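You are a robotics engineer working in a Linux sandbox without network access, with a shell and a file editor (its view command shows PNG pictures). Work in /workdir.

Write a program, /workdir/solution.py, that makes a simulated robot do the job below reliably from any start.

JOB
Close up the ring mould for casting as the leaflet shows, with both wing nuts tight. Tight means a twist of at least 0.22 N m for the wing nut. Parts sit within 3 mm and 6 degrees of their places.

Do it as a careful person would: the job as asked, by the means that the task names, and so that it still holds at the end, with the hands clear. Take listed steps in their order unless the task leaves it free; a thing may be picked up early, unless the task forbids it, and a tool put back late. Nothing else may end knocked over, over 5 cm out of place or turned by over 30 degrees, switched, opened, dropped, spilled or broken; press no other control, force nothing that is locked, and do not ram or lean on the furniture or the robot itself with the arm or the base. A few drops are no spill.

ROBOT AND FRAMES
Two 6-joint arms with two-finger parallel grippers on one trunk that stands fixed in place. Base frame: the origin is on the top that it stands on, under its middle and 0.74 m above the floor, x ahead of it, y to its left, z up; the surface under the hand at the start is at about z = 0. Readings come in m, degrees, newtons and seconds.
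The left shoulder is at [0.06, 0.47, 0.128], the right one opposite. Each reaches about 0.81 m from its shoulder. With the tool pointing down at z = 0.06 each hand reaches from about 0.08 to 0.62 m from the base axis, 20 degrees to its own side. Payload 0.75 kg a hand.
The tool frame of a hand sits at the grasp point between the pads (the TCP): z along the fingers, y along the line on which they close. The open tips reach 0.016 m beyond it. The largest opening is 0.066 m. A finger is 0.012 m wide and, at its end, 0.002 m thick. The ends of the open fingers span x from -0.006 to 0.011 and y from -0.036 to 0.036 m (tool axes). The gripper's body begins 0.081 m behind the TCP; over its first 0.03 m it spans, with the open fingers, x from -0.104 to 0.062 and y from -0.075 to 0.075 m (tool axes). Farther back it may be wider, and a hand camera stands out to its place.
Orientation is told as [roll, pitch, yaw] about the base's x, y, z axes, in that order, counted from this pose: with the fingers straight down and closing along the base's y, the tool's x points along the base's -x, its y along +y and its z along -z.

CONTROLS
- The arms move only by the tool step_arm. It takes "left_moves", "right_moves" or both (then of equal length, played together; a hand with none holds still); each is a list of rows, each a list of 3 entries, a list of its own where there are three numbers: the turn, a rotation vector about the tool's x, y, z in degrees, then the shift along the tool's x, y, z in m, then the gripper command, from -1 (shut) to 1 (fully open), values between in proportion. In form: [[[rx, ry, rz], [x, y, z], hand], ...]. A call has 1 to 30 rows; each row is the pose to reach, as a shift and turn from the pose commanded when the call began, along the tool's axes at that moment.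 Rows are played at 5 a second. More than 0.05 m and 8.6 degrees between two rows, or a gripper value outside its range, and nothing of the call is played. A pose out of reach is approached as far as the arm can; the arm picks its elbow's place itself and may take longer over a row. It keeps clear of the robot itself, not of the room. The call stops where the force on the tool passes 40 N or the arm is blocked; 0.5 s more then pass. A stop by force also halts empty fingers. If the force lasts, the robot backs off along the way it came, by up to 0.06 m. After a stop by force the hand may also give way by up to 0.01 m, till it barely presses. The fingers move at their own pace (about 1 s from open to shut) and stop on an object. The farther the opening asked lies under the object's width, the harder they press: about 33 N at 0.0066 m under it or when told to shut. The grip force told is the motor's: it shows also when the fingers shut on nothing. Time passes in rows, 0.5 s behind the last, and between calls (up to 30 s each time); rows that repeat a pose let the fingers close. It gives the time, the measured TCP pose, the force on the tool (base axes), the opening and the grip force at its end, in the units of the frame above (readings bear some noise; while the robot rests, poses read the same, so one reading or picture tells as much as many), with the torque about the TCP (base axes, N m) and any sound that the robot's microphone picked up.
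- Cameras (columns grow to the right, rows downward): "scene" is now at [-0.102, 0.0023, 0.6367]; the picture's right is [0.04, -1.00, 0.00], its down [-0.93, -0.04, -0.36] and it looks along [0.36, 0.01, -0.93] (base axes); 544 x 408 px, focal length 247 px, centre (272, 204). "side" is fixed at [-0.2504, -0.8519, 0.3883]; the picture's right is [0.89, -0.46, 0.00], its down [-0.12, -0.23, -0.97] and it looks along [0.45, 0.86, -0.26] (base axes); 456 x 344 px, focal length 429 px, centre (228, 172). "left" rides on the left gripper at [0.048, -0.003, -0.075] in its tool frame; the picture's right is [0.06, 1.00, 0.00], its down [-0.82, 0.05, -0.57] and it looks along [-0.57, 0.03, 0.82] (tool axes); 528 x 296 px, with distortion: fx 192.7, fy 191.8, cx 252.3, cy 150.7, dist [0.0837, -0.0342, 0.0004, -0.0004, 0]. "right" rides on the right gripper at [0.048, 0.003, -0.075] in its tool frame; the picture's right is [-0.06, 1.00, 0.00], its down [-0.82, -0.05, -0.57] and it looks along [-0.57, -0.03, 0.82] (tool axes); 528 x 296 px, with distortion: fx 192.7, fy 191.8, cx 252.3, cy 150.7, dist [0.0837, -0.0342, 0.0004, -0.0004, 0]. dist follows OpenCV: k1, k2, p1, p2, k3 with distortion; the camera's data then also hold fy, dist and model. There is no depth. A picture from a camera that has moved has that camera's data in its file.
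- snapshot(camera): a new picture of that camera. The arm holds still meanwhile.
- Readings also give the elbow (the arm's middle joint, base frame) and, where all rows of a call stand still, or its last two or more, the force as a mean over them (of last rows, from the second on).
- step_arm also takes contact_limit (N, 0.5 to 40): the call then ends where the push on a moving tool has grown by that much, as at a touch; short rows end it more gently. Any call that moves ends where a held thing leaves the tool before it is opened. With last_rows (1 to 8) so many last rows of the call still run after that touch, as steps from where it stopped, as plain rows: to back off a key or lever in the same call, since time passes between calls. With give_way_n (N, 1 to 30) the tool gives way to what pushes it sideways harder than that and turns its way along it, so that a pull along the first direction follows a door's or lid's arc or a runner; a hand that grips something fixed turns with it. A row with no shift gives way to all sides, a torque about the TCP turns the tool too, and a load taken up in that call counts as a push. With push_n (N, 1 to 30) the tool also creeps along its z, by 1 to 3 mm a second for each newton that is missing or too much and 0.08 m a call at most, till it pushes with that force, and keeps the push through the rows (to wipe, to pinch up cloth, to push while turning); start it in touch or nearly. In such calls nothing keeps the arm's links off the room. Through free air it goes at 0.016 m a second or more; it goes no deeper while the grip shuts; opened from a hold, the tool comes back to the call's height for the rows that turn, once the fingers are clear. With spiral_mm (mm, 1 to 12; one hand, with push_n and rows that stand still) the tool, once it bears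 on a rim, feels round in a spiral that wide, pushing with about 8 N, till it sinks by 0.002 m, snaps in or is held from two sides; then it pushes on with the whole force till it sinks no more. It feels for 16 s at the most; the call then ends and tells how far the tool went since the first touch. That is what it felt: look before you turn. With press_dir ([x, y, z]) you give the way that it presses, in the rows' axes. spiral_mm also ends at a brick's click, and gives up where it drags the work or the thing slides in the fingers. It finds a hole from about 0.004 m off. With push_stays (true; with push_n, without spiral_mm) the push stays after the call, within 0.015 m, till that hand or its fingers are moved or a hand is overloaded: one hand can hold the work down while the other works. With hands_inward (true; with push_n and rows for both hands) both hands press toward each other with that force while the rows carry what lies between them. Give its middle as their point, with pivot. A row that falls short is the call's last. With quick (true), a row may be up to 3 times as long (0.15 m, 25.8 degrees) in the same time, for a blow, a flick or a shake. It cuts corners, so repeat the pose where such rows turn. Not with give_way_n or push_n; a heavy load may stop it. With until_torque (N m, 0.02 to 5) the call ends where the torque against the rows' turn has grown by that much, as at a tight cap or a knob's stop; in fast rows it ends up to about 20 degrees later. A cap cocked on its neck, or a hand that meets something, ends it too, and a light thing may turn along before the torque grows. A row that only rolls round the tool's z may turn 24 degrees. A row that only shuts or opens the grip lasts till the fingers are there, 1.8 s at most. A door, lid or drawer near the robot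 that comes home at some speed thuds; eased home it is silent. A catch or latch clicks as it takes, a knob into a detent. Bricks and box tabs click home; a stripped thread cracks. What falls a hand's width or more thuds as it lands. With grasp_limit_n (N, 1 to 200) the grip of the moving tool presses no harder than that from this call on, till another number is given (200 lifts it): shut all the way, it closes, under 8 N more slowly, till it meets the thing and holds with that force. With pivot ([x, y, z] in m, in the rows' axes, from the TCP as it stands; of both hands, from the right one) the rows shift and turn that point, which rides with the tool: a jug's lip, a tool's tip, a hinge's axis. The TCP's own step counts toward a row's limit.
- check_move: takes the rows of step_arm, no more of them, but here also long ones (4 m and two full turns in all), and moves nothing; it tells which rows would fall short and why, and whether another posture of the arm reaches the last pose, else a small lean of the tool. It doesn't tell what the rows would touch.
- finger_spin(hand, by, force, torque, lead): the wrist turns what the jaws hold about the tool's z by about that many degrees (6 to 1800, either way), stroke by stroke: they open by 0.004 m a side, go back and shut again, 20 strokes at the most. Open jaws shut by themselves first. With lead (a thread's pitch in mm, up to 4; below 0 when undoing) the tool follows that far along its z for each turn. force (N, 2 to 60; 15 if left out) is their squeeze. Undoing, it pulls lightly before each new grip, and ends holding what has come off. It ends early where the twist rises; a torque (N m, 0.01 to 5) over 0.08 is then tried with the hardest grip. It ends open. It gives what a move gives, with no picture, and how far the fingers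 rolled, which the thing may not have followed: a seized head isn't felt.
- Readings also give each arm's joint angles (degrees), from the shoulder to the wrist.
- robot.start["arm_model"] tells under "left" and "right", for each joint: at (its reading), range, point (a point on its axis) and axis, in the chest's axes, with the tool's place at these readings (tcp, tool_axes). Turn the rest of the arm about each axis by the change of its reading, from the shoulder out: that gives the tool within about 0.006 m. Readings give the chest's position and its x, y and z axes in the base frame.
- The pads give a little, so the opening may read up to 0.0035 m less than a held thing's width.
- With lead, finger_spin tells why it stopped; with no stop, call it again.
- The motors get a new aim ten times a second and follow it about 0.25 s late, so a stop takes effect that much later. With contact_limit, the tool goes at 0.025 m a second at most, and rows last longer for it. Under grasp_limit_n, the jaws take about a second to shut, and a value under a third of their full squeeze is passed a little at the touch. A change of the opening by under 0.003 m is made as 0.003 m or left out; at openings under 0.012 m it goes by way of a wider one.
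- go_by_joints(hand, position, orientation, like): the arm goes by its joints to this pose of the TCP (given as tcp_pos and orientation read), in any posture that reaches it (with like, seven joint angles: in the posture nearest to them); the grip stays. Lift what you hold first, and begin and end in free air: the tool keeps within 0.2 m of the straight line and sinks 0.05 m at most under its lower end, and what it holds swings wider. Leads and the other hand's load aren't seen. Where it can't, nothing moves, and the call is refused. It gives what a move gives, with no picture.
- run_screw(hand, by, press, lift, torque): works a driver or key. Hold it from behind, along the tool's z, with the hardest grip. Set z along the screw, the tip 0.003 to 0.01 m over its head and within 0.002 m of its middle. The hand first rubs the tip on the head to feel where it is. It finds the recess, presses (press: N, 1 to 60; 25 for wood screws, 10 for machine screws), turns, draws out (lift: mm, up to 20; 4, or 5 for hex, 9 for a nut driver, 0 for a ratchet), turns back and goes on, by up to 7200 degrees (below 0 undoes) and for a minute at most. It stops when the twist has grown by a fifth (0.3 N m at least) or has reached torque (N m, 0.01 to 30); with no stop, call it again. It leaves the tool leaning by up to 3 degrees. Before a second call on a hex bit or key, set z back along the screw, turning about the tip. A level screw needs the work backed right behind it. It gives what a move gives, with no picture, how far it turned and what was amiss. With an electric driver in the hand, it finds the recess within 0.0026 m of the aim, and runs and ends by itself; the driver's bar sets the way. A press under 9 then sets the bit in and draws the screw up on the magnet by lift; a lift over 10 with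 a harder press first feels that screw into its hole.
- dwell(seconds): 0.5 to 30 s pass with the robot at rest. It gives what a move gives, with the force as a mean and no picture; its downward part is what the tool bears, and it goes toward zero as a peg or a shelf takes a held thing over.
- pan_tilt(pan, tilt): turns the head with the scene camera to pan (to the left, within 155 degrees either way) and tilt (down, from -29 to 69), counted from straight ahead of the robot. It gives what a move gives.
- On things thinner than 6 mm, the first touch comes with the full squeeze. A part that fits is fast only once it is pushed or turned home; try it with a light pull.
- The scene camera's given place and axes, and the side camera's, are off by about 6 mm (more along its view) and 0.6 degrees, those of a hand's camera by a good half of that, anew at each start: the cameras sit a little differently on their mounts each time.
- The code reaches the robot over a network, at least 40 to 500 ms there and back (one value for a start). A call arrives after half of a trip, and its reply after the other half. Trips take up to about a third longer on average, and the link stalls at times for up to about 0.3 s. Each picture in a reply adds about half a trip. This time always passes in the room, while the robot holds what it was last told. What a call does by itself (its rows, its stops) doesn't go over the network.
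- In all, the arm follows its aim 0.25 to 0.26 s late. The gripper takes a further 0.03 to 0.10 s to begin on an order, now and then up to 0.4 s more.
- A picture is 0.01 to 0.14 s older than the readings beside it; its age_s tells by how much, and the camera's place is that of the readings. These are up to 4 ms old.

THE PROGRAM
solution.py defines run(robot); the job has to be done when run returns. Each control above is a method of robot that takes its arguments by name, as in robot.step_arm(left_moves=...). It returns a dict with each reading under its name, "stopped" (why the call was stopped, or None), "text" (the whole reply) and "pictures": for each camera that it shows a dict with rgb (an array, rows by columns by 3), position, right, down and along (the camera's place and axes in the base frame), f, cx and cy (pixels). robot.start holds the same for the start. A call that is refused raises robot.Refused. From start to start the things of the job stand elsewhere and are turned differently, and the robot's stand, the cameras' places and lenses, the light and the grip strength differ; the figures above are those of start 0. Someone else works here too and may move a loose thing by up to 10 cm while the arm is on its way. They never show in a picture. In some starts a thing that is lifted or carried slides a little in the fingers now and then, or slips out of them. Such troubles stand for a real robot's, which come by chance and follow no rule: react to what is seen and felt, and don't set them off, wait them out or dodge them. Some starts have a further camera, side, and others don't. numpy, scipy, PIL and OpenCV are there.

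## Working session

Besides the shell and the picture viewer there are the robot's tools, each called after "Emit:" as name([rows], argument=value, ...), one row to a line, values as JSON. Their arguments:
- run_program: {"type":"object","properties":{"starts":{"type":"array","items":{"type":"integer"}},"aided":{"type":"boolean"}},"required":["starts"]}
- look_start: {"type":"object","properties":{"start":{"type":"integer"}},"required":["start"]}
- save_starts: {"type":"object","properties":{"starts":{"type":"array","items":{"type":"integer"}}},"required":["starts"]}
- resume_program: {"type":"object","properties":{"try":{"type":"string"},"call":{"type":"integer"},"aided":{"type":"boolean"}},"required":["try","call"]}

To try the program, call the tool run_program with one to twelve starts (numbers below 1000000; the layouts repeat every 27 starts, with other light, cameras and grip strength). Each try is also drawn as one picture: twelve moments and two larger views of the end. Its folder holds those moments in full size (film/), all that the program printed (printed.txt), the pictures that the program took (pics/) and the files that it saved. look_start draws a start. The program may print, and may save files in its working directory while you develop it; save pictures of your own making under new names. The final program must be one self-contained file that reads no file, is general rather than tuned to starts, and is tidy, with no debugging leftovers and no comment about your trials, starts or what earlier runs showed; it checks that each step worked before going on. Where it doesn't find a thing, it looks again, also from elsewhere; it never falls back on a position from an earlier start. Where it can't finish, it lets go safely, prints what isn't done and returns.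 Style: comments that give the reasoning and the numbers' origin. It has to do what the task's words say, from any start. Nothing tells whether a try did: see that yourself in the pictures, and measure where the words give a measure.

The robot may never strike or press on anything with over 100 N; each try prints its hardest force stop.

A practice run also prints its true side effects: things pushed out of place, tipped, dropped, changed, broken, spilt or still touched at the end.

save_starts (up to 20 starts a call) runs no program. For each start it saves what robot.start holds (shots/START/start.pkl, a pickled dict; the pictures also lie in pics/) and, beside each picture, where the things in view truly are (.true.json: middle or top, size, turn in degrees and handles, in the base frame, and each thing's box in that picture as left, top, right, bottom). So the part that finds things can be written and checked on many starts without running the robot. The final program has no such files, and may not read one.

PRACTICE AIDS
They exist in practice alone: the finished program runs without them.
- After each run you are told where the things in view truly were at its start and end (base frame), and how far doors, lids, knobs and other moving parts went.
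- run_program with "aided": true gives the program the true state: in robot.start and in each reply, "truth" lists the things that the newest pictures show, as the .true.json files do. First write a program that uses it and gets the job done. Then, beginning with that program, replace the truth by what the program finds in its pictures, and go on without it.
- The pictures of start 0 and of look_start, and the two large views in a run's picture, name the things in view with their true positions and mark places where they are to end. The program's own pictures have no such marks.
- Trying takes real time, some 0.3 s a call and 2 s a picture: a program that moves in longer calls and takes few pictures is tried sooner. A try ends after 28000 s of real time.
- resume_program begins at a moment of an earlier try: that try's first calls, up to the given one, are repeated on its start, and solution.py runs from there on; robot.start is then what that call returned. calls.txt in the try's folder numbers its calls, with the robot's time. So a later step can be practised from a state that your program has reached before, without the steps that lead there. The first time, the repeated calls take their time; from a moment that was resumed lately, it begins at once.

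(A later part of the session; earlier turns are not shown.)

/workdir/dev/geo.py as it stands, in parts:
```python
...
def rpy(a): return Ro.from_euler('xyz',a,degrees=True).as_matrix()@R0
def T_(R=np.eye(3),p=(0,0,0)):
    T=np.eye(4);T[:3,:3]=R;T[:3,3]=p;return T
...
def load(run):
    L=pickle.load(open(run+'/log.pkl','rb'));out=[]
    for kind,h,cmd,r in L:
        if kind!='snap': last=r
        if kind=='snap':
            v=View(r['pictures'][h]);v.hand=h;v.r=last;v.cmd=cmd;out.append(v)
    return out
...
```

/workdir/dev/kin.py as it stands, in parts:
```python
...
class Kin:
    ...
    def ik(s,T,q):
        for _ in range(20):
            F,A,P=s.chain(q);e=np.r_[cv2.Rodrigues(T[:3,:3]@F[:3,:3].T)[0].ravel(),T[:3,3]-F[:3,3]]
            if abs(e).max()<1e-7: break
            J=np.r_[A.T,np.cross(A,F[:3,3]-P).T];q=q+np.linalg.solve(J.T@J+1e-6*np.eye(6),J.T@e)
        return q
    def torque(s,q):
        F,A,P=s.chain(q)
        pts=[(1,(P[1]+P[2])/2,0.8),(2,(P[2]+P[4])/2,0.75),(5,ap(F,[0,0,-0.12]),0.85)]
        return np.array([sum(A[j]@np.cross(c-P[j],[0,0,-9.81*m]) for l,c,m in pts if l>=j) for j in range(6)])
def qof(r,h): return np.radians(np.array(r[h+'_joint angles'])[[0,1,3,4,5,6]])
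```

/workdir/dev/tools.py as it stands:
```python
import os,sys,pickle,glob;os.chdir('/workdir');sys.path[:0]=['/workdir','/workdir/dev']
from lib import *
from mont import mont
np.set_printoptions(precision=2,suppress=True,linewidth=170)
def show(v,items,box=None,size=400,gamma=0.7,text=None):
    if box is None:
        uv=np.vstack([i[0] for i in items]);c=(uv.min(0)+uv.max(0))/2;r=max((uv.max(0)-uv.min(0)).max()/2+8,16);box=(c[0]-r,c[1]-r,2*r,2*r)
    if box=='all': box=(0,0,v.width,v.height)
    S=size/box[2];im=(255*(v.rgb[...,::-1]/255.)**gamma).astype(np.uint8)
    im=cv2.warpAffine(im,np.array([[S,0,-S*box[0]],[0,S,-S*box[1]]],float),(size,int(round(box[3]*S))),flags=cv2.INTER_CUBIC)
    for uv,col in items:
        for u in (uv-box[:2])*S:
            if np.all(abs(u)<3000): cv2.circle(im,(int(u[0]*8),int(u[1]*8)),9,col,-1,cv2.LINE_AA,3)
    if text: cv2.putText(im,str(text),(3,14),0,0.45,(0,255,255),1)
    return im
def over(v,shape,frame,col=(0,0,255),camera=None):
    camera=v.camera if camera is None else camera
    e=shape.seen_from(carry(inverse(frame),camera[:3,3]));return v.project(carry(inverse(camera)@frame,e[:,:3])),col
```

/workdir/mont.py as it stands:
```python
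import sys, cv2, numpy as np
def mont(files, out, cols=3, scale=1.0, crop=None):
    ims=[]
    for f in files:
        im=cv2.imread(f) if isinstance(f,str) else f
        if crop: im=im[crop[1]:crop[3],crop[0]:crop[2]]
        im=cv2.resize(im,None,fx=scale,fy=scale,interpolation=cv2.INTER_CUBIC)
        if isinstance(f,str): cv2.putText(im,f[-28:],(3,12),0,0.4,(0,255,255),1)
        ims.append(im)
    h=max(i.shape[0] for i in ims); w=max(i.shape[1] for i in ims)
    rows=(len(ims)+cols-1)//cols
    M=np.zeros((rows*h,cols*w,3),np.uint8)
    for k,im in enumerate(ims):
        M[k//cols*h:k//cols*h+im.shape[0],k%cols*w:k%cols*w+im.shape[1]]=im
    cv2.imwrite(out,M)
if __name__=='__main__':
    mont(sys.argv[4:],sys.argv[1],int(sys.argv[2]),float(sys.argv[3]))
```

```bash
cd /workdir; cat dev/kin.py dev/rig.py dev/t8.py dev/t9.py; cat solution.py
```

```text
from geo import *
class Kin:
    def __init__(s,m,chest=(0,0,0.128)):
        k=[0,1,3,4,5,6];s.at=np.radians(np.array(m['at'])[k]);s.pt=np.array(m['point'])[k]+chest
        s.ax=np.array(m['axis'])[k];s.ax/=np.linalg.norm(s.ax,axis=1)[:,None]
        u,_,vt=np.linalg.svd(np.array(m['tool_axes']).T);s.T0=T_(u@vt,np.array(m['tcp'])+chest)
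        s.rng=np.radians(np.array(m['range'])[k])
    def chain(s,q):
        T=np.eye(4);A=[];P=[]
        for a,p,d in zip(s.ax,s.pt,q-s.at):
            A.append(T[:3,:3]@a);P.append(ap(T,p));R=cv2.Rodrigues(a*d)[0];T=T@T_(R,p-R@p)
        return T@s.T0,np.array(A),np.array(P)
    def fk(s,q): return s.chain(q)[0]
    def ik(s,T,q):
        for _ in range(20):
            F,A,P=s.chain(q);e=np.r_[cv2.Rodrigues(T[:3,:3]@F[:3,:3].T)[0].ravel(),T[:3,3]-F[:3,3]]
            if abs(e).max()<1e-7: break
            J=np.r_[A.T,np.cross(A,F[:3,3]-P).T];q=q+np.linalg.solve(J.T@J+1e-6*np.eye(6),J.T@e)
        return q
    def torque(s,q):
        F,A,P=s.chain(q)
        pts=[(1,(P[1]+P[2])/2,0.8),(2,(P[2]+P[4])/2,0.75),(5,ap(F,[0,0,-0.12]),0.85)]
        return np.array([sum(A[j]@np.cross(c-P[j],[0,0,-9.81*m]) for l,c,m in pts if l>=j) for j in range(6)])
def qof(r,h): return np.radians(np.array(r[h+'_joint angles'])[[0,1,3,4,5,6]])
from kin import *
class Rig:
    def __init__(s,robot):
        s.r=robot;s.L=[];s.cmd={};s.grip={'left':1,'right':1};s.last=robot.start
        s.K={h:Kin(robot.start['arm_model'][h]) for h in('left','right')}
    def keep(s,kind,h,r):
        c=s.cmd.get(h);s.L.append((kind,h,None if c is None else (c[:3,3].copy(),c[:3,:3].copy()),dict(r)))
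        if kind!='snap': s.last=r
        return r
    def go(s,h,p,o):
        try: r=s.r.go_by_joints(hand=h,position=list(p),orientation=list(o))
        except s.r.Refused as e: print('refused',h,p,o,e);return False
        s.cmd[h]=T_(rpy(o),p);s.keep('go',h,r);return True
    def rows(s,h,Ts,g=None,kind='step',**kw):
        if g is not None: s.grip[h]=g
        rows=[]
        for T in Ts:
            d=lg(inv(s.cmd[h])@T);rows.append([np.degrees(d[:3]).tolist(),d[3:].tolist(),s.grip[h]])
        r=s.r.step_arm(**{h+'_moves':rows},**kw);s.cmd[h]=Ts[-1]
        return s.keep(kind,h,r)
    def snap(s,h): return s.keep('snap',h,s.r.snapshot(camera=h))
    def save(s): pickle.dump(s.L,open('log.pkl','wb'))
import os;os.chdir('/workdir');import sys;sys.path[:0]=['/workdir','/workdir/dev']
from kin import *
from mont import mont
from scipy.optimize import least_squares
np.set_printoptions(precision=2,suppress=True,linewidth=160)
XN={'left':ex(np.array([-0.49015, -0.46196, 1.45945, 0.048, -0.00288, -0.0751])),'right':ex(np.array([-0.46916, -0.49799, 1.57445, 0.048, 0.00288, -0.0751]))}
G=np.array([[6.46, 0.11, 16.04], [-0.96, 0.07, 15.97], [-25.62, 6.8, -53.29], [8.75, 1.09, 17.31], [20.88, 27.2, -43.36], [9.12, 6.51, -41.89], [20.12, 8.05, -53.68]])
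LINES=[(0,1,4,.25),(1,2,30,.04),(3,4,24,.04),(5,6,8,.1)]
def fmodel(o):
    L=[]
    for sg in(-1,1):
        Q=(G*1e-3+[0,o/2,0])*[1,sg,1]
        for a,b,n,m in LINES:
            if (a==5 and o<0.045): continue
            L.append(seg(Q[a],Q[b] if a!=3 else Q[a]+(Q[b]-Q[a])*np.interp(o,[0,.05],[.6,.9]),n,m))
    return cat(L)
def handeye(h,vs):
    grid=np.stack(np.meshgrid(np.arange(-7,7.1,1.4),np.arange(-7,7.1,1.4),np.arange(-16,16.1,2.)),-1).reshape(-1,3)*1e-3
    sc=sum(scores(v,[inv(XN[h]@T_(p=p)) for p in grid],*fmodel(v.o),2,np.zeros((v.h,v.w))) for v in vs)
    x=np.r_[0,0,0,grid[sc.argmax()]]
    for R in(4,3,2,2):
        E=[find_edges(v,inv(XN[h]@ex(x)),*fmodel(v.o),R) for v in vs]
        f=lambda x:np.concatenate([((v.proj(ap(inv(XN[h]@ex(x)),fmodel(v.o)[0]))-e)*n).sum(1)[ok] for v,(e,n,ok,b) in zip(vs,E)]+[0.5*x/[.004,.004,.004,.002,.002,.005]])
        x=least_squares(f,x,loss='cauchy',f_scale=0.5,x_scale=1e-3).x
    return x
def fmask(v,X,o):
    m=np.zeros((v.h,v.w),np.uint8)
    for sg in(-1,1):
        uv=v.proj(ap(inv(X),(G[[2,1,0,3,4]]*1e-3+[0,o/2,0])*[1,sg,1]));e=uv[-1]
        cv2.fillPoly(m,[np.round(np.vstack([uv,[e[0]+sg*600,e[1]-40],[e[0]+sg*600,900],[uv[0,0],900]])).astype(np.int32)],1)
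    return cv2.dilate(m,np.ones((7,7))).astype(np.float32)
P,t=cat([rect((0,0,0),.106,.192,20,36),circ((.037,.079,0),.0049,16),circ((-.037,-.079,0),.0049,16)]+[rect((a*.028,b*.035,-.0027),.0165,.0384,5,9) for a in(-1,1) for b in(-1,1)])
if __name__=='__main__':
  D=[]
  for i,M in ((1,(.195,0)),(2,(.145,.05)),(3,(.195,0))):
    st=pickle.load(open('shots/%d/start.pkl'%i,'rb'));V=load('runs/006_start%d'%i);M=T_(p=M+(0.025,))
    for h in XN:
        K=Kin(st['arm_model'][h]);vs=[v for v in V if v.hand==h]
        for v in vs: v.o=v.r[h+'_grip_width']
        x=handeye(h,vs[:2]);print(i,h,x*1e3,handeye(h,vs[1:2])*1e3);X=XN[h]@ex(x)
        for v in vs[2:]:
            Tr=v.T@inv(XN[h]);q=K.ik(Tr,qof(v.r,h))
            T,sc,n,H=locate(v,inv(Tr@X)@M,P,t,fmask(v,X,v.o),span=(0.024,0.024,0.006))
            D.append(dict(s=i,h=h,q=q,X=X,T=T,H=H,sc=sc,n=n,K=K,qc=K.ik(T_(v.cmd[1],v.cmd[0]),q)))
            Mv=Tr@X@T;print('  ',round(sc,2),n,Mv[:3,3]*1e3,np.degrees(lg(Mv)[:3]))
  pickle.dump(D,open('dev/cal6.pkl','wb'))
from t8 import *
D=pickle.load(open('dev/cal6.pkl','rb'))
D=[d for d in D if d['sc']>0.2]
for d in D: d['tq']=d['K'].torque(d['q']);d['L']=np.linalg.cholesky(np.linalg.inv(np.linalg.inv(d['H'])*0.5**2+np.diag(np.r_[[0.002]*3,[0.0002]*3]**2))).T
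M0={1:(.195,0),2:(.145,.05),3:(.195,0)}
def f(x,mode):
    out=[]
    for d in D:
        k=d['s']-1;y=x[k*15:k*15+15];M=T_(Rz(y[2]),(M0[d['s']][0]+y[0]*1e-3,M0[d['s']][1]+y[1]*1e-3,0.025+x[51]*1e-3))
        dq=y[3:9] if d['h']=='left' else y[9:15]
        tq=d['tq']-[0,7,3.4,0,0,0]
        if mode>=1: dq=dq+x[45:51]*tq
        if mode==2: dq=dq+x[52:58]*np.tanh(d['tq']/0.03)*[0,0,0,1,1,1]
        if mode==3: dq=dq+x[52:58]*np.degrees(d['q']-d['qc'])
        C=d['K'].fk(d['q']+np.radians(dq))@ex(np.r_[np.radians(x[58:61]),x[61:64]*1e-3])@d['X']
        e=lg(inv(d['T'])@inv(C)@M)
        out.append(d['L']@e);d['e']=np.r_[np.degrees(e[:3]),e[3:]*1e3]
    return np.r_[np.concatenate(out),x[:45]/np.tile([20,20,3]+[2]*12,3),x[45:51]/2,x[51]/5,x[52:58]/2,x[58:61]/0.2,x[61:]/[1,1,0.1]]
for mode in(0,1,2,3):
    x=np.zeros(64)
    for it in range(8):
        r=f(x,mode)
        if it<3: J=np.stack([(f(x+d*1e-3,mode)-r)/1e-3 for d in np.eye(64)],1)
        w=1/np.sqrt(1+(r/2)**2) if it else 1+0*r
        x=x-np.linalg.solve(J.T@(J*w[:,None]),J.T@(w*r))
    r=f(x,mode);print(mode,(r*r).sum(),x[45:]);print(np.array([d['e'] for d in D]).std(0))
    if mode==1:
        print(x[:45].reshape(3,15))
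        for d in D[:27]: print(d['s'],d['h'][0],d['e'],d['tq'][1:5],np.degrees(d['q']).round())
import sys;sys.path[:0]=['/workdir/dev']
from rig import *
np.set_printoptions(precision=2,suppress=True,linewidth=160)
def read(g,h): return T_(rpy(g.last[h+'_orientation']),g.last[h+'_tcp_pos'])
def run(robot):
    g=Rig(robot)
    P,t=cat([rect((0,0,0),.106,.192,12,20)]+[rect((a*.028,b*.035,-.0027),.0165,.0385,3,5) for a in(-1,1) for b in(-1,1)])
    v=View(robot.start['pictures']['scene']);G=[T_(p=(x,y,0.025)) for x in np.arange(0.1,0.24,0.005) for y in np.arange(-0.1,0.1,0.005)]
    M=G[scores(v,[inv(v.T)@a for a in G],P,t,1,np.zeros((v.h,v.w))).argmax()][:3,3];print(M)
    for h,s in (('right',-1),('left',1)): g.go(h,[0.28,0.42*s,0.25],[0,0,0]);g.rows(h,[g.cmd[h]]*3)
    g.snap('scene')
    for h,s in (('right',-1),('left',1)):
        K=g.K[h]
        g.go(h,[0.1,0.25*s,0.12],[0,0,0])
        for w in (0,1): g.rows(h,[g.cmd[h]]*3,w);g.snap(h)
        for d,o in (([0.04,0.27*s,0.12],[0,-25,-90*s]),([0.1,0.17*s,0.14],[0,0,-110*s]),([0.02,0,0.19],[0,20,0]),([0.03,0,0.10],[0,15,0]),([0.0,0.04*s,0.08],[0,0,-90*s]),([0.0,-0.04*s,0.08],[0,0,90*s]),([-0.01,0,0.09],[0,0,180]),([0.01,0.02*s,0.08],[0,0,0]),([0.01,0.05*s,0.09],[20*-s,0,0])):
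            if g.go(h,M+d,o): g.rows(h,[g.cmd[h]]*4);g.snap(h)
        for d,o in (([0,0.0,0.08],[0,0,0]),([0.03,0.08*s,0.08],[0,0,-45*s])):
            if not g.go(h,M+d,o): continue
            goal=g.cmd[h].copy();aim=goal.copy()
            for it in range(5):
                q=K.ik(T_(p=(0,0,0.016))@aim,qof(g.last,h));top=K.fk(q+np.radians([0.6,0,0,0.8,0,1.0]))
                g.rows(h,[top,top]+[T_(p=(0,0,z))@aim for z in(0.012,0.008,0.004,0,0,0)],kind='ilc')
                F=read(g,h);er=Ro.from_matrix(F[:3,:3]@goal[:3,:3].T).as_rotvec();ep=F[:3,3]-goal[:3,3]
                print(h,it,ep*1e3,np.degrees(er),np.degrees(qof(g.last,h)-K.ik(aim,q)))
                if it in(0,1,2): aim=T_(Ro.from_rotvec(-er).as_matrix()@aim[:3,:3],aim[:3,3]-ep)
            for z in (2,4,6,8):
                g.rows(h,[T_(p=(0,0,-z*1e-3))@aim]*2,kind='ilc');print('  down',z,(read(g,h)[:3,3]-goal[:3,3])*1e3)
        g.go(h,[0.28,0.42*s,0.25],[0,0,0])
    g.save()
```

View /workdir/start0/pics/000_scene.png

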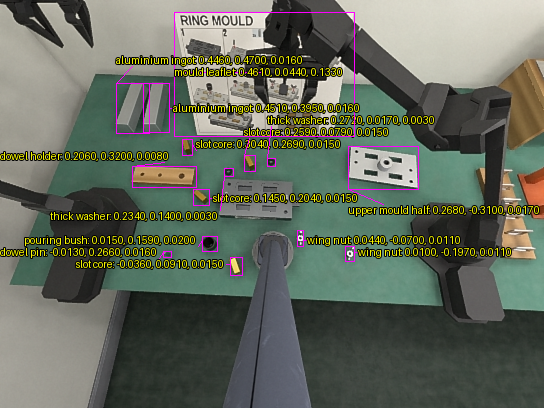

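```bash
cd /workdir; ls pics v start0 start0/pics shots/1 shots/1/pics; cat shots/0/pics/*scene*.true.json | head -c 3000; echo; python3 -c "
import pickle
d=pickle.load(open('shots/0/start.pkl','rb'));print(d.keys());print(d['arm_model']);print(d['text'][:3000])"; cat dev/t11.py; cat runs/006_start1/calls.txt | head -20
```

```text
pics:

shots/1:
pics
start.pkl

shots/1/pics:
000_left.json
000_left.png
000_left.true.json
000_right.json
000_right.png
000_right.true.json
000_scene.json
000_scene.png
000_scene.true.json
000_side.json
000_side.png
000_side.true.json

start0:
pics

start0/pics:
000_left.json
000_left.png
000_right.json
000_right.png
000_scene.json
000_scene.png
000_side.json
000_side.png

v:
a.png
b.png
{"time_s": 0.0, "things": [{"name": "dowel pin", "centre": [-0.013, 0.266, 0.016], "size": [0.01, 0.01, 0.032], "yaw": 22.0, "tilt": 0, "foot_top_z": [0.0, 0.032], "box": [163, 251, 171, 257]}, {"name": "slot core", "centre": [0.145, 0.204, 0.015], "size": [0.038, 0.016, 0.029], "yaw": -128.0, "tilt": 0, "foot_top_z": [0.0, 0.029], "box": [193, 189, 209, 205]}, {"name": "slot core", "centre": [0.304, 0.269, 0.015], "size": [0.038, 0.016, 0.029], "yaw": 22.0, "tilt": 0, "foot_top_z": [0.0, 0.029], "box": [182, 139, 192, 155]}, {"name": "slot core", "centre": [-0.036, 0.091, 0.015], "size": [0.038, 0.016, 0.029], "yaw": -155.0, "tilt": 0, "foot_top_z": [0.0, 0.029], "box": [230, 257, 242, 275]}, {"name": "slot core", "centre": [0.259, 0.079, 0.015], "size": [0.038, 0.016, 0.029], "yaw": -152.0, "tilt": 0, "foot_top_z": [0.0, 0.029], "box": [244, 155, 255, 171]}, {"name": "upper mould half", "centre": [0.268, -0.31, 0.017], "size": [0.192, 0.106, 0.034], "yaw": -97.0, "tilt": 0, "foot_top_z": [0.0, 0.034], "box": [348, 146, 418, 189]}, {"name": "pouring bush",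 "centre": [0.015, 0.159, 0.02], "size": [0.032, 0.032, 0.04], "yaw": 144.0, "tilt": 0, "foot_top_z": [0.0, 0.04], "box": [202, 236, 217, 251]}, {"name": "thick washer", "centre": [0.272, 0.017, 0.003], "size": [0.024, 0.024, 0.005], "yaw": -21.0, "tilt": 0, "foot_top_z": [0.0, 0.005], "box": [267, 158, 275, 166]}, {"name": "thick washer", "centre": [0.234, 0.14, 0.003], "size": [0.024, 0.024, 0.005], "yaw": -63.0, "tilt": 0, "foot_top_z": [0.0, 0.005], "box": [224, 168, 233, 176]}, {"name": "wing nut", "centre": [0.01, -0.197, 0.011], "size": [0.041, 0.018, 0.021], "yaw": -24.0, "tilt": 0, "foot_top_z": [0.0, 0.021], "box": [345, 246, 354, 261]}, {"name": "wing nut", "centre": [0.044, -0.07, 0.011], "size": [0.041, 0.018, 0.021], "yaw": 178.0, "tilt": 0, "foot_top_z": [0.0, 0.021], "box": [297, 230, 303, 246]}, {"name": "mould leaflet", "centre": [0.461, 0.044, 0.133], "size": [0.42, 0.193, 0.265], "yaw": -87.0, "tilt": 0, "foot_top_z": [0.0, 0.265], "box": [174, 12, 354, 136]}, {"name": "aluminium ingot", "centre": [0.446, 0.47, 0.016], "size": [0.18, 0.052, 0.032], "yaw": -2.0, "tilt": 0, "foot_top_z": [0.0, 0.032], "box": [116, 83, 149, 133]}, {"name": "aluminium ingot", "centre": [0.451, 0.395, 0.016], "size": [0.18, 0.052, 0.032], "yaw": 3.0, "tilt": 0, "foot_top_z": [0.0, 0.032], "box": [143, 83, 169, 132]}, {"name": "dowel holder", "centre": [0.206, 0.32, 0.008], "size": [0.17, 0.05, 0.016], "yaw": -90.0, "tilt": 0, "foot_top_z": [0.0, 0.016], "box": [132, 166, 196, 187]}]}
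dict_keys(['stopped', 'text', 't', 'left_tcp_pos', 'left_orientation', 'left_contact_force', 'left_torque', 'left_grip_width', 'left_gripper_force', 'left_joint angles', 'left_elbow', 'right_tcp_pos', 'right_orientation', 'right_contact_force', 'right_torque', 'right_grip_width', 'right_gripper_force', 'right_joint angles', 'right_elbow', 'chest position', 'chest axes', 'head pan, tilt', 'pictures', 'arm_model'])
{'left': {'at': [5.38, -5.75, 0.0, 86.01, 0.12, 100.62, 5.32], 'range': [[-175.0, 175.0], [-104.0, 70.0], [0.0, 0.0], [2.0, 178.0], [-175.0, 175.0], [-105.0, 126.0], [-175.0, 175.0]], 'point': [[0.06, 0.47, -0.048], [0.06, 0.47, 0.0], [0.06, 0.47, 0.0], [0.0891, 0.4673, 0.3045], [0.2853, 0.4488, 0.3383], [0.3835, 0.4396, 0.3552], [0.3818, 0.4395, 0.2505]], 'axis': [[0.0, 0.0, -1.0], [0.0937, 0.9956, 0.0], [0.0, 0.0, 0.0], [0.0937, 0.9956, 0.0], [-0.9813, 0.0924, -0.1692], [0.0941, 0.9956, -0.0021], [0.0155, 0.0007, 0.9999]], 'slides': [False, False, False, False, False, False, False], 'tcp': [0.3804, 0.4394, 0.1555], 'tool_axes': [[-0.9999, 0.0007, 0.0147], [0.0007, 1.0, -0.0007], [-0.0147, -0.0007, -0.9999]]}, 'right': {'at': [63.35, 37.78, 0.0, 33.29, 0.1, 109.98, 63.17], 'range': [[-175.0, 175.0], [-104.0, 70.0], [0.0, 0.0], [2.0, 178.0], [-175.0, 175.0], [-105.0, 126.0], [-175.0, 175.0]], 'point': [[0.06, -0.47, -0.048], [0.06, -0.47, 0.0], [0.06, -0.47, 0.0], [0.1635, -0.2637, 0.2007], [0.2484, -0.0946, 0.2655], [0.2908, -0.01, 0.298], [0.2898, -0.0117, 0.1932]], 'axis': [[0.0, 0.0, 1.0], [-0.8938, 0.4485, 0.0], [0.0, 0.0, 0.0], [-0.8938, 0.4485, 0.0], [0.4243, 0.8455, 0.3244], [-0.894, 0.448, 0.0016], [-0.0096, -0.0157, -0.9998]], 'slides': [False, False, False, False, False, False, False], 'tcp': [0.289, -0.0132, 0.0983], 'tool_axes': [[-1.0, -0.0028, 0.0089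], [-0.003, 0.9999, -0.0157], [-0.0088, -0.0157, -0.9998]]}}
t: 0.0
left_tcp_pos: [0.3806, 0.4392, 0.2836]
left_orientation: [0.0, 0.8, 0.0]
left_contact_force: [-0.6, -0.3, -0.3]
left_torque: [0.02, -0.02, 0.01]
left_grip_width: 0.066
left_gripper_force: 0.2
left_joint angles: [5.4, -5.7, 0.0, 86.0, 0.1, 100.6, 5.3]
left_elbow: [0.089, 0.4671, 0.4321]
right_tcp_pos: [0.289, -0.0131, 0.2262]
right_orientation: [-0.9, 0.5, 0.2]
right_contact_force: [1.0, -0.2, 0.4]
right_torque: [-0.02, -0.01, -0.01]
right_grip_width: 0.066
right_gripper_force: 0.1
right_joint angles: [63.4, 37.8, 0.0, 33.3, 0.1, 110.0, 63.2]
right_elbow: [0.163, -0.2641, 0.329]
chest position: [-0.0001, 0.0, 0.1281]
chest axes: [[1.0, -0.0002, 0.0], [0.0002, 1.0, 0.0], [0.0, 0.0, 1.0]]
head pan, tilt: [2.2, 68.8]
from tools import *
import t8,geo
from scipy.optimize import least_squares
V0,M=pickle.load(open('dev/cal4.pkl','rb'));Ts,_=pickle.load(open('dev/fit4.pkl','rb'))
V=[]
for o in V0[1:]:
    v=View(dict(rgb=o.rgb,position=o.C[:3,3],right=o.C[:3,0],down=o.C[:3,1],along=o.C[:3,2],f=o.f[0],fy=o.f[1],cx=o.c[0],cy=o.c[1],dist=o.dist));v.blind=t8.fmask(o,o.X,0.066);V.append(v)
W=V[0:10]+V[17:28]
for v,T in zip(W,Ts): v.camera=M@inverse(T)
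def fitgeo(name,make,g,views,frame,free=0.001,reaches=(5,4,3,2,2),fix=()):
    keys=list(g);x=np.array([g[k] for k in keys],float);x0=x.copy();Fs=[frame]*len(views)
    for R in reaches:
        sh=make(**dict(zip(keys,x)));E=[]
        for v,F in zip(views,Fs):
            eye=carry(inverse(F),v.camera[:3,3]);al=np.vstack([sh.edges]+[s.flanks(eye) for s in sh.flanked]);vis=np.ones(len(al),bool)
            for s in sh.solids: vis&=~s.hides(al[:,:3],eye)
            p,px,ac=v.trace(inverse(v.camera)@F,al[vis],R);E.append((eye,[np.abs(al[:,:3]-q).sum(1).argmin() for q in p],px,ac))
        def f(y):
            sh=make(**dict(zip(keys,y[:len(x)])));out=[(y[:len(x)]-x0)*[50 if k in fix else 0.05 for k in keys]]
            for i,(v,(eye,k,px,ac)) in enumerate(zip(views,E)):
                d=y[len(x)+3*i:][:3];al=np.vstack([sh.edges]+[s.flanks(eye) for s in sh.flanked])
                out+=[((v.pixels(carry(frame@shift(*d*MM),al[k,:3]))-px)*ac).sum(1),d*MM/free*0.5]
            return np.concatenate(out)
        s=least_squares(f,np.r_[x,np.concatenate([(inverse(frame)@F)[:3,3]*1e3 for F in Fs])],loss='cauchy',f_scale=max(R/4,.4),max_nfev=25);x=s.x[:len(x)]
        Fs=[frame@shift(*s.x[len(x)+3*i:][:3]*MM) for i in range(len(views))]
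    print(name,{k:round(float(a),2) for k,a in zip(keys,x)},'med',np.median(abs(s.fun)).round(2))
    sh=make(**dict(zip(keys,x)));return [show(v,[over(v,sh,F)],size=380) for v,F in zip(views,Fs)]
ims=[]
def stud(y,h,r,R): return Shape([rod(0,y,R,0,h-6),rod(0,y,r,0,h)],[circle(0,y,h,r,12),circle(0,y,0,R,12)],[rod(0,y,R,0,h-6)])
ims+=fitgeo('stud',stud,dict(y=-80,h=26,r=3,R=4),[V[k] for k in(1,2,3,4,5,9,21,23,24)],M,free=1e-4)[1:5]
def upper(x,y,a,t,R,H,r,hx,hy,hr,sy,sr,wl,ww,wx,wy):
    return Shape([block(0,0,106,192,0,t),rod(0,0,R,0,H)],[rectangle(0,0,t,106,192,6),rectangle(0,0,0,106,192,6),circle(0,0,H,R),circle(0,0,H,r)]+[c for s in(-1,1) for c in(circle(s*hx,s*hy,t,hr,12),circle(0,s*sy,t,sr,12))]+[rectangle(i*wx,j*wy,t,ww,wl,3) if 0 else np.vstack([line(np.array([i*wx+p*ww/2,j*wy+q*wl/2,t])*MM,np.array([i*wx-q*ww/2,j*wy+p*wl/2,t])*MM,6) for p,q in((1,1),(-1,1),(-1,-1),(1,-1))]) for i in(-1,1) for j in(-1,1)]).moved(shift(x*MM,y*MM)@turn(Z,a))
F=shift(.268,-.31,0)@turn(Z,-7);sh=upper(0,0,0,12,16,34,8,37,79,5.3,80,4.5,40,18,28,35)
for k in(10,11,12,13):
    ft=locate(V[k],V[k].camera,sh,F,leeway(.3,2,5,1),trials_near(F,.008,.002));print((inverse(F)@ft.frame)[:3,3]*1e3,ft.share)
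ims+=fitgeo('upper',upper,dict(x=0,y=0,a=0,t=10,R=16,H=34,r=8,hx=37,hy=79,hr=5.3,sy=80,sr=4.5,wl=40,ww=18,wx=28,wy=35),V[10:14],F,fix=('H',))
def bush(x,y,R,r,H,hs,rs): return Shape([rod(x,y,R,hs,H),rod(x,y,rs,0,hs)],[circle(x,y,H,R),circle(x,y,H,r),circle(x,y,hs,R),circle(x,y,0,rs,12)],[rod(x,y,R,hs,H),rod(x,y,rs,0,hs)])
ims+=fitgeo('bush',bush,dict(x=0,y=0,R=16,r=13,H=40,hs=12,rs=8),[V[k] for k in(29,31)],shift(.015,.159),fix=('H','R'))
def nut(x,y,R,r,H): return Shape([rod(x,y,R,0,H)],[circle(x,y,H,R),circle(x,y,H,r,12)])
ims+=fitgeo('nut',nut,dict(x=0,y=0,R=7,r=4,H=11),[V[k] for k in(14,15)],shift(.01,-.197),free=3e-4)
def washer(x,y,R,r,H): return Shape([rod(x,y,R,0,H)],[circle(x,y,H,R),circle(x,y,H,r,12),circle(x,y,0,R)])
ims+=fitgeo('washer',washer,dict(x=0,y=0,R=12,r=4.5,H=5),[V[k] for k in(16,1,4)],shift(.272,.017),fix=('H',))[:2]
def pin(x,y,r,H): return Shape([rod(x,y,5,1,H-1)],[circle(x,y,H,r,12)],[rod(x,y,5,1,H-1)])
ims+=fitgeo('pin',pin,dict(x=0,y=0,r=4,H=32),[V[k] for k in(28,31)],shift(.086,.254),fix=('H',))
mont(ims,'v/a.png',4)
1 2.4 s go_by_joints
2 3.7 s step_arm
3 5.1 s go_by_joints
4 6.4 s step_arm
5 6.6 s snapshot
6 8.9 s go_by_joints
7 10.5 s step_arm
8 10.7 s snapshot
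9 12.4 s step_arm
10 12.6 s snapshot
11 15.4 s go_by_joints
12 16.9 s step_arm
13 17.1 s snapshot
14 18.8 s go_by_joints
15 20.3 s step_arm
16 20.5 s snapshot
17 23.1 s go_by_joints
18 24.6 s step_arm
19 24.7 s snapshot
20 26.1 s go_by_joints
```

```bash
cd /workdir; cat dev/geo.py | head -40; cat > dev/t12.py <<'E'
from tools import *
from kin import *
import sys
for run in ('005_start0','006_start1'):
    L=pickle.load(open('runs/%s/log.pkl'%run,'rb'));st=pickle.load(open('shots/%s/start.pkl'%run.split('start')[1],'rb'))
    K={h:Kin(st['arm_model'][h]) for h in('left','right')};prev=None
    print(run,len(L));n=0
    for kind,h,c,r in L:
        if kind=='snap' or h!='right': continue
        q=K[h].ik(T_(rpy(r[h+'_orientation']),r[h+'_tcp_pos']),qof(r,h));qc=K[h].ik(T_(c[1],c[0]),q)
        if prev is not None and n<62: print(kind[:4],'%.1f'%r['t'],'dcmd',np.degrees(qc-prev).round(1),'e',np.degrees(q-qc),'tq',K[h].torque(q)[1:3].round(1));n+=1
        prev=qc
E
python3 dev/t12.py 2>&1 | cut -c1-170
```

```text
import numpy as np, cv2, pickle
from scipy.spatial.transform import Rotation as Ro
R0=np.diag([-1.,1,-1])
def rpy(a): return Ro.from_euler('xyz',a,degrees=True).as_matrix()@R0
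def T_(R=np.eye(3),p=(0,0,0)):
    T=np.eye(4);T[:3,:3]=R;T[:3,3]=p;return T
def inv(T): return T_(T[:3,:3].T,-T[:3,:3].T@T[:3,3])
def ex(x): return T_(Ro.from_rotvec(x[:3]).as_matrix(),x[3:6])
def lg(T): return np.r_[Ro.from_matrix(T[:3,:3]).as_rotvec(),T[:3,3]]
def ap(T,P): return np.asarray(P)@T[:3,:3].T+T[:3,3]
def Rz(a): return Ro.from_euler('z',a,degrees=True).as_matrix()
class View:
    def __init__(s,pic):
        s.rgb=pic['rgb']; s.img=pic['rgb'].astype(np.float32)
        R=np.c_[pic['right'],pic['down'],pic['along']]; u,_,vt=np.linalg.svd(R)
        s.T=T_(u@vt,pic['position']); s.f=np.array([pic['f'],pic.get('fy',pic['f'])]); s.c=np.array([pic['cx'],pic['cy']])
        s.dist=np.array(pic.get('dist',np.zeros(5)),float)
        s.h,s.w=s.rgb.shape[:2]
    def proj(s,P):
        z=np.maximum(P[...,2],1e-3);x=P[...,0]/z;y=P[...,1]/z;r2=np.minimum(x*x+y*y,2.6);k1,k2,p1,p2,_=s.dist
        g=1+k1*r2+k2*r2*r2
        return np.stack([x*g+2*p1*x*y+p2*(r2+2*x*x),y*g+p1*(r2+2*y*y)+2*p2*x*y],-1)*s.f+s.c
    def rays(s,uv):
        uv=np.asarray(uv,float).reshape(-1,2);d=(uv-s.c)/s.f;P=np.c_[d,np.ones(len(d))]
        for _ in range(12): P[:,:2]+=(uv-s.proj(P))/s.f
        return P
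    def onplane(s,uv,z,T=None):
        T=s.T if T is None else T
        d=s.rays(uv)@T[:3,:3].T
        return T[:3,3]+d*((z-T[2,3])/d[:,2])[:,None]
    def sample(s,uv,img=None):
        uv=uv.astype(np.float32)
        return cv2.remap(s.img if img is None else img,uv[...,0],uv[...,1],cv2.INTER_LINEAR,borderMode=cv2.BORDER_REPLICATE)
def seg(a,b,n,m=0.08):
    a=np.array(a,float);b=np.array(b,float);t=np.linspace(m,1-m,n)[:,None]
    return a+(b-a)*t,np.tile((b-a)/np.linalg.norm(b-a),(n,1))
def circ(c,r,n):
    a=np.arange(n)*2*np.pi/n
    return np.c_[c[0]+r*np.cos(a),c[1]+r*np.sin(a),np.full(n,c[2])],np.c_[-np.sin(a),np.cos(a),0*a]
def cat(L): return np.vstack([l[0] for l in L]),np.vstack([l[1] for l in L])
005_start0 88
go 5.5 dcmd [ 56.6  55.  -46.5   0.   -8.6  56.6] e [ 0.14  0.13  1.35  0.06 -0.03 -0.37] tq [7.2 3.6]
ramp 6.4 dcmd [ 0. -0.  0. -0. -0.  0.] e [ 0.09  0.36  0.89  0.11  0.02 -0.33] tq [7.2 3.6]
ramp 7.2 dcmd [ 0.1  0.2 -0.2  0.1  0.1  0.2] e [-0.02  0.16  1.14  0.01 -0.2  -0.38] tq [7.2 3.6]
ramp 8.0 dcmd [ 0.1  0.3 -0.3  0.1  0.2  0.1] e [-0.1   0.23  0.99  0.11 -0.22 -0.22] tq [7.2 3.6]
ramp 8.8 dcmd [ 0.1  0.2 -0.2  0.1  0.1  0.2] e [-0.13  0.07  1.31 -0.01 -0.43 -0.2 ] tq [7.2 3.6]
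ramp 9.6 dcmd [ 0.1  0.2 -0.2  0.1  0.1  0.2] e [-0.14  0.04  1.4  -0.03 -0.52 -0.27] tq [7.3 3.6]
ramp 10.4 dcmd [ 0.1  0.3 -0.3  0.1  0.2  0.2] e [-0.13  0.23  1.14 -0.05 -0.48 -0.32] tq [7.3 3.6]
ramp 11.3 dcmd [ 0.1  0.3 -0.3  0.1  0.2  0.2] e [-0.19  0.03  1.31 -0.15 -0.6  -0.43] tq [7.3 3.6]
ramp 12.1 dcmd [ 0.1  0.3 -0.3  0.1  0.2  0.2] e [-0.22  0.42  0.85 -0.16 -0.15 -0.61] tq [7.3 3.6]
ramp 12.9 dcmd [ 0.1  0.3 -0.2  0.1  0.2  0.1] e [-0.09  0.3   0.98 -0.14 -0.3  -0.04] tq [7.4 3.6]
ramp 13.8 dcmd [ 0.1  0.2 -0.2  0.1  0.1  0.2] e [-0.16  0.31  1.08 -0.16 -0.44 -0.17] tq [7.4 3.6]
ramp 14.6 dcmd [ 0.1  0.3 -0.3  0.1  0.2  0.1] e [-0.12  0.18  1.06 -0.16 -0.42 -0.18] tq [7.4 3.6]
ramp 15.4 dcmd [-0.1 -0.3  0.3 -0.1 -0.2 -0.2] e [-0.01  0.45  0.78 -0.06 -0.26 -0.02] tq [7.4 3.6]
ramp 16.2 dcmd [-0.1 -0.3  0.3 -0.1 -0.2 -0.2] e [ 0.09  0.7   0.53  0.04 -0.11  0.13] tq [7.4 3.6]
ramp 17.1 dcmd [-0.1 -0.3  0.3 -0.1 -0.2 -0.2] e [0.11 0.94 0.27 0.03 0.14 0.31] tq [7.4 3.6]
ramp 17.9 dcmd [-0.1 -0.3  0.3 -0.1 -0.2 -0.2] e [0.06 1.19 0.19 0.14 0.02 0.3 ] tq [7.4 3.6]
ramp 18.7 dcmd [-0.1 -0.3  0.3 -0.1 -0.2 -0.2] e [ 0.13  1.41 -0.    0.24  0.15  0.42] tq [7.4 3.6]
ramp 19.5 dcmd [-0.1 -0.3  0.3 -0.1 -0.2 -0.1] e [ 0.01  1.67 -0.17  0.39  0.34 -0.16] tq [7.4 3.6]
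ramp 20.3 dcmd [-0.1 -0.2  0.2 -0.1 -0.1 -0.2] e [ 0.11  1.74  0.3   0.19 -0.13  0.01] tq [7.4 3.6]
ramp 21.1 dcmd [-0.1 -0.3  0.3 -0.1 -0.2 -0.2] e [0.24 1.95 0.06 0.2  0.03 0.2 ] tq [7.4 3.6]
ramp 21.9 dcmd [-0.1 -0.2  0.2 -0.1 -0.1 -0.1] e [ 0.01  2.07 -0.14  0.31  0.17  0.12] tq [7.4 3.6]
ramp 22.8 dcmd [-0.1 -0.3  0.3 -0.1 -0.2 -0.2] e [ 0.13  2.2  -0.37  0.11  0.35  0.21] tq [7.3 3.6]
ramp 23.6 dcmd [-0.1 -0.3  0.3 -0.1 -0.2 -0.2] e [ 0.07  2.3  -0.62  0.23  0.55  0.3 ] tq [7.3 3.6]
ramp 24.4 dcmd [-0.1 -0.2  0.2 -0.1 -0.1 -0.1] e [ 0.12  2.24 -0.54  0.03  0.62  0.02] tq [7.3 3.6]
ramp 25.2 dcmd [-0.1 -0.3  0.3 -0.1 -0.2 -0.2] e [ 0.16  2.14 -0.45  0.14  0.68  0.01] tq [7.3 3.6]
ramp 26.0 dcmd [-0.1 -0.3  0.3 -0.1 -0.2 -0.2] e [ 0.25  1.69  0.39  0.07 -0.12  0.17] tq [7.2 3.6]
ramp 26.8 dcmd [-0.1 -0.3  0.3 -0.1 -0.2 -0.2] e [0.18 1.94 0.1  0.17 0.07 0.25] tq [7.2 3.6]
ramp 27.6 dcmd [-0.1 -0.3  0.3 -0.1 -0.2 -0.2] e [ 0.22  1.94 -0.04  0.22  0.14  0.34] tq [7.2 3.6]
ramp 28.5 dcmd [-0.1 -0.2  0.2 -0.1 -0.1 -0.1] e [ 0.16  2.05 -0.35  0.02  0.42  0.36] tq [7.2 3.6]
ramp 29.3 dcmd [-0.1 -0.3  0.3 -0.1 -0.2 -0.2] e [ 0.15  2.12 -0.33  0.12  0.48  0.5 ] tq [7.2 3.6]
ramp 30.1 dcmd [-0.1 -0.2  0.2 -0.1 -0.1 -0.1] e [ 0.21  2.29 -0.52 -0.08  0.57  0.24] tq [7.2 3.6]
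ramp 30.9 dcmd [-0.1 -0.3  0.3 -0.1 -0.2 -0.2] e [ 0.26  2.3  -0.64  0.04  0.73  0.23] tq [7.2 3.6]
ramp 31.7 dcmd [ 0.1  0.3 -0.3  0.1  0.2  0.2] e [ 0.11  2.03 -0.37 -0.06  0.58  0.03] tq [7.2 3.6]
ramp 32.5 dcmd [ 0.1  0.2 -0.2  0.1  0.1  0.2] e [ 0.05  1.74 -0.09 -0.23  0.31 -0.08] tq [7.2 3.6]
ramp 33.4 dcmd [ 0.1  0.3 -0.3  0.1  0.2  0.2] e [-0.06  1.51  0.13 -0.3   0.08 -0.24] tq [7.2 3.6]
ramp 34.2 dcmd [ 0.1  0.3 -0.3  0.1  0.2  0.1] e [-0.08  1.18  0.49 -0.1  -0.02  0.17] tq [7.2 3.6]
ramp 35.0 dcmd [ 0.1  0.3 -0.3  0.1  0.2  0.2] e [-0.11  0.94  0.7  -0.2  -0.14  0.09] tq [7.2 3.6]
ramp 35.8 dcmd [ 0.1  0.3 -0.3  0.1  0.2  0.1] e [-0.04  0.71  0.95 -0.3  -0.3   0.11] tq [7.2 3.6]
ramp 36.6 dcmd [ 0.1  0.3 -0.3  0.1  0.2  0.2] e [-0.16  0.41  1.24 -0.08 -0.47 -0.08] tq [7.1 3.6]
ramp 37.4 dcmd [ 0.1  0.3 -0.3  0.1  0.2  0.1] e [-0.27  0.36  0.83  0.01 -0.12 -0.25] tq [7.2 3.6]
ramp 38.2 dcmd [ 0.1  0.3 -0.3  0.1  0.2  0.1] e [-0.21  0.21  0.94 -0.11 -0.13 -0.24] tq [7.2 3.6]
ramp 39.2 dcmd [ 0.1  0.2 -0.2  0.1  0.1  0.2] e [-0.18  0.22  1.07 -0.14 -0.29 -0.28] tq [7.2 3.6]
dwel 41.8 dcmd [ 0.  0. -0. -0.  0. -0.] e [-0.18  0.33  0.86 -0.04 -0.16 -0.28] tq [7.2 3.6]
dwel 46.4 dcmd [-0.  0. -0. -0.  0.  0.] e [-0.18  0.34  0.8  -0.01 -0.22 -0.28] tq [7.2 3.6]
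dwel 55.0 dcmd [ 0.  0. -0. -0.  0.  0.] e [-0.18  0.45  0.61  0.08 -0.12 -0.29] tq [7.2 3.6]
dwel 71.6 dcmd [ 0.  0. -0.  0.  0.  0.] e [-0.11  0.6   0.42  0.06  0.03 -0.32] tq [7.2 3.6]
go 73.7 dcmd [  0.6 -30.9  63.5   0.  -32.6   0.6] e [-0.22  1.01 -0.01  0.06  0.14 -0.45] tq [3.6 2.9]
step 74.9 dcmd [ 0. -0.  0.  0. -0. -0.] e [-0.2   1.01  0.04  0.03  0.19 -0.42] tq [3.6 2.9]
step 76.5 dcmd [-0.  0.  0. -0.  0.  0.] e [-0.    1.03  0.06 -0.08  0.13 -0.16] tq [3.6 2.9]
step 78.1 dcmd [-0. -0. -0. -0.  0.  0.] e [ 0.03  0.94  0.12  0.06  0.08 -0.11] tq [3.6 2.9]
step 79.7 dcmd [ 0. -0.  0. -0. -0. -0.] e [ 0.05  0.96  0.09 -0.08  0.16 -0.01] tq [3.6 2.9]
step 81.3 dcmd [-0.  0. -0.  0.  0.  0.] e [ 0.09  0.93  0.12 -0.2   0.14  0.11] tq [3.6 2.9]
step 82.8 dcmd [ 0. -0. -0.  0.  0. -0.] e [-0.02  0.88  0.16  0.06  0.1  -0.16] tq [3.6 2.9]
step 84.8 dcmd [-0. -0.  0. -0.  0.  0.] e [ 0.11  0.89  0.13 -0.2   0.18  0.12] tq [3.6 2.9]
go 86.9 dcmd [ -4.1  32.8 -64.6  -0.   31.8  -4. ] e [ 0.13  0.22  1.22  0.   -0.39  0.03] tq [7.3 3.6]
go 91.9 dcmd [ 0.   0.4  3.2 -0.  -3.6 -0. ] e [ 0.1   0.29 -0.07  0.05  0.32 -0.01] tq [7.4 3.6]
step 93.1 dcmd [-0. -0.  0.  0. -0.  0.] e [ 0.09  0.28  0.04  0.05  0.22 -0.01] tq [7.4 3.6]
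go 96.4 dcmd [  0.    0.   -0.   -0.1   0.  -90. ] e [ 0.05  0.6   0.2  -0.03  0.03  0.36] tq [7.4 3.6]
step 97.6 dcmd [-0. -0.  0. -0. -0. -0.] e [ 0.05  0.58  0.24 -0.03  0.    0.36] tq [7.4 3.6]
go 102.1 dcmd [ -0.   -0.    0.    0.   -0.1 180. ] e [ 0.04  0.66  0.31 -0.    0.08 -0.25] tq [7.4 3.6]
step 103.3 dcmd [ 0. -0.  0. -0. -0.  0.] e [ 0.04  0.66  0.32 -0.    0.06 -0.25] tq [7.4 3.6]
go 107.2 dcmd [   0.     0.    -0.     0.     0.1 -135. ] e [ 0.05  0.71  0.25 -0.04  0.2   0.45] tq [7.4 3.6]
006_start1 111
step 3.7 dcmd [ 0.  0. -0. -0.  0. -0.] e [-0.05  0.78  0.08  0.05  0.25 -0.04] tq [2.2 3.6]
go 8.9 dcmd [ 66.9   3.3  22.7   0.  -26.1  66.9] e [-0.36  0.02  0.01  0.17  0.21 -0.52] tq [2.3 3.4]
step 10.5 dcmd [ 0.  0. -0.  0.  0.  0.] e [-0.13  0.08  0.17  0.15  0.09 -0.19] tq [2.3 3.3]
step 12.4 dcmd [ 0. -0.  0.  0.  0.  0.] e [-0.15  0.04  0.26  0.15  0.04 -0.2 ] tq [2.3 3.3]
go 15.4 dcmd [ -46.2   -3.4    1.3   24.3   -9.9 -146.8] e [ 0.28  0.82  0.13 -0.56  0.32  0.59] tq [2.2 3.5]
step 16.9 dcmd [ 0.  0. -0.  0.  0. -0.] e [-0.01  0.72  0.21 -0.26  0.22 -0.01] tq [2.2 3.5]
go 18.8 dcmd [ 18.5  30.3 -38.7 -24.4  20.4   9. ] e [-0.18  0.04  1.    0.34 -0.31 -0.25] tq [5.2 3.5]
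step 20.3 dcmd [ 0. -0. -0. -0.  0.  0.] e [-0.17  0.14  0.9   0.26 -0.25 -0.22] tq [5.2 3.5]
go 23.1 dcmd [ 12.6  32.1 -56.9  19.5  32.5 128.6] e [-0.09  0.4   0.66 -0.44 -0.19 -0.1 ] tq [7.9 3.4]
step 24.6 dcmd [ 0.  0. -0.  0.  0.  0.] e [-0.07  0.46  0.55 -0.45 -0.12 -0.17] tq [7.9 3.4]
go 26.1 dcmd [  0.7  -2.9  21.4  -5.8 -19.9  -5.7] e [-0.24  2.06  0.18  0.39  0.06  0.  ] tq [7.9 3.5]
step 27.6 dcmd [-0.  0. -0.  0.  0. -0.] e [-0.23  1.9   0.42  0.34 -0.16 -0.01] tq [7.9 3.5]
go 29.8 dcmd [  7.3 -13.6  24.9 -13.7 -17.7 -82.3] e [-0.03  1.82  0.05 -0.13  0.29  0.62] tq [6.8 3.4]
step 31.2 dcmd [ 0.  0. -0. -0.  0.  0.] e [-0.08  1.75  0.13 -0.02  0.2   0.13] tq [6.7 3.4]
go 34.7 dcmd [  2.6  16.3 -27.2   0.   10.8 182.6] e [-0.07  0.17  1.16 -0.08 -0.63 -0.17] tq [8.1 3.6]
step 36.2 dcmd [ 0.  0. -0.  0.  0. -0.] e [-0.07  0.22  1.07 -0.08 -0.59 -0.16] tq [8.1 3.6]
go 40.7 dcmd [  -0.1   -9.8   14.8   -0.1   -5.  -270. ] e [ 0.05  1.74  0.39 -0.02 -0.07  0.25] tq [7.4 3.5]
step 42.2 dcmd [ 0.  0. -0. -0.  0.  0.] e [ 0.04  1.66  0.49  0.   -0.19  0.23] tq [7.4 3.5]
go 45.6 dcmd [ -3.   -2.3   5.7   0.1  -3.4 177. ] e [ 0.09  1.76  0.28 -0.02 -0.05 -0.12] tq [7.2 3.4]
step 47.1 dcmd [ 0. -0.  0. -0. -0.  0.] e [ 0.08  1.68  0.34  0.01 -0.12 -0.14] tq [7.1 3.5]
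go 48.7 dcmd [ -4.5 -16.7  25.4   9.9 -26.9  -9.8] e [ 0.12  1.6  -0.05 -0.24  0.43  0.39] tq [5.7 3.5]
step 50.2 dcmd [ 0.  0.  0. -0. -0.  0.] e [ 0.09  1.6  -0.03 -0.11  0.45  0.31] tq [5.7 3.5]
go 52.0 dcmd [  6.4  20.  -30.8  -9.9  29.   11.6] e [-0.19  0.25  0.92  0.26 -0.26 -0.55] tq [7.4 3.5]
ilc 54.2 dcmd [-0.  0. -0.  0.  0. -0.] e [0.16 0.31 0.2  0.03 0.12 0.05] tq [7.4 3.5]
ilc 56.5 dcmd [-0.2 -0.3 -0.2 -0.  -0.1 -0.1] e [ 0.07  0.65  0.28  0.14  0.05 -0.06] tq [7.4 3.5]
ilc 58.8 dcmd [ 0.1 -0.3 -0.1 -0.1  0.1  0.1] e [ 0.17  0.96  0.01 -0.04  0.26  0.18] tq [7.4 3.5]
ilc 61.1 dcmd [-0.1 -0.3  0.3  0.2 -0.2 -0.2] e [ 0.15  1.23  0.31 -0.03  0.01  0.35] tq [7.4 3.5]
ilc 63.4 dcmd [ 0.  0. -0. -0.  0.  0.] e [0.08 1.21 0.15 0.09 0.13 0.16] tq [7.4 3.5]
ilc 64.5 dcmd [ 0.   0.1  0.3  0.  -0.3 -0. ] e [0.12 1.13 0.11 0.02 0.12 0.21] tq [7.4 3.5]
ilc 65.5 dcmd [ 0.   0.1  0.3  0.  -0.3 -0. ] e [0.07 1.02 0.1  0.05 0.13 0.16] tq [7.4 3.5]
ilc 66.6 dcmd [ 0.   0.1  0.3  0.  -0.3 -0. ] e [0.09 0.96 0.09 0.08 0.12 0.17] tq [7.4 3.5]
ilc 67.7 dcmd [ 0.   0.1  0.3  0.  -0.3 -0. ] e [ 0.07  0.83  0.4   0.08 -0.06  0.15] tq [7.4 3.5]
go 69.2 dcmd [ -6.7 -11.9  18.8  -0.1  -5.6 -51.7] e [ 0.22  1.89 -0.25 -0.12  0.46  0.24] tq [6.3 3.4]
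ilc 71.5 dcmd [ 0.  0. -0. -0.  0.  0.] e [ 0.15  0.89 -0.34  0.01  0.52  0.24] tq [6.2 3.4]
ilc 73.8 dcmd [-0.1 -0.9  0.3 -0.  -0.5 -0.2] e [0.03 1.03 0.15 0.18 0.05 0.17] tq [6.1 3.4]
ilc 76.1 dcmd [ 0.1 -0.1 -0.5 -0.2  0.5  0.1] e [ 0.2   0.71 -0.07  0.06  0.31  0.48] tq [6.1 3.4]
ilc 78.4 dcmd [-0.2  0.3  0.2  0.1 -0.3 -0.3] e [0.14 0.42 0.06 0.08 0.25 0.11] tq [6.1 3.4]
ilc 80.7 dcmd [ 0.  0. -0.  0.  0.  0.] e [ 0.11  0.41 -0.14  0.08  0.46  0.09] tq [6.1 3.4]
ilc 81.7 dcmd [ 0.   0.1  0.2 -0.  -0.3  0. ] e [ 0.11  0.33 -0.11  0.08  0.5   0.08] tq [6.1 3.4]
ilc 82.8 dcmd [-0.   0.1  0.2 -0.  -0.3  0. ] e [ 0.14  0.47 -0.18  0.08  0.43  0.11] tq [6.1 3.4]
ilc 83.9 dcmd [ 0.   0.1  0.2 -0.  -0.3  0. ] e [ 0.1   0.49 -0.26  0.12  0.6   0.06] tq [6.1 3.4]
ilc 85.0 dcmd [ 0.   0.1  0.2 -0.  -0.3  0. ] e [ 0.11  0.36 -0.06  0.08  0.42  0.08] tq [6.1 3.4]
go 86.9 dcmd [-54.1 -40.7  16.6   0.   25.   -8.8] e [ 0.18  0.68  0.21 -0.03 -0.58 -0.03] tq [2.2 3.6]
```

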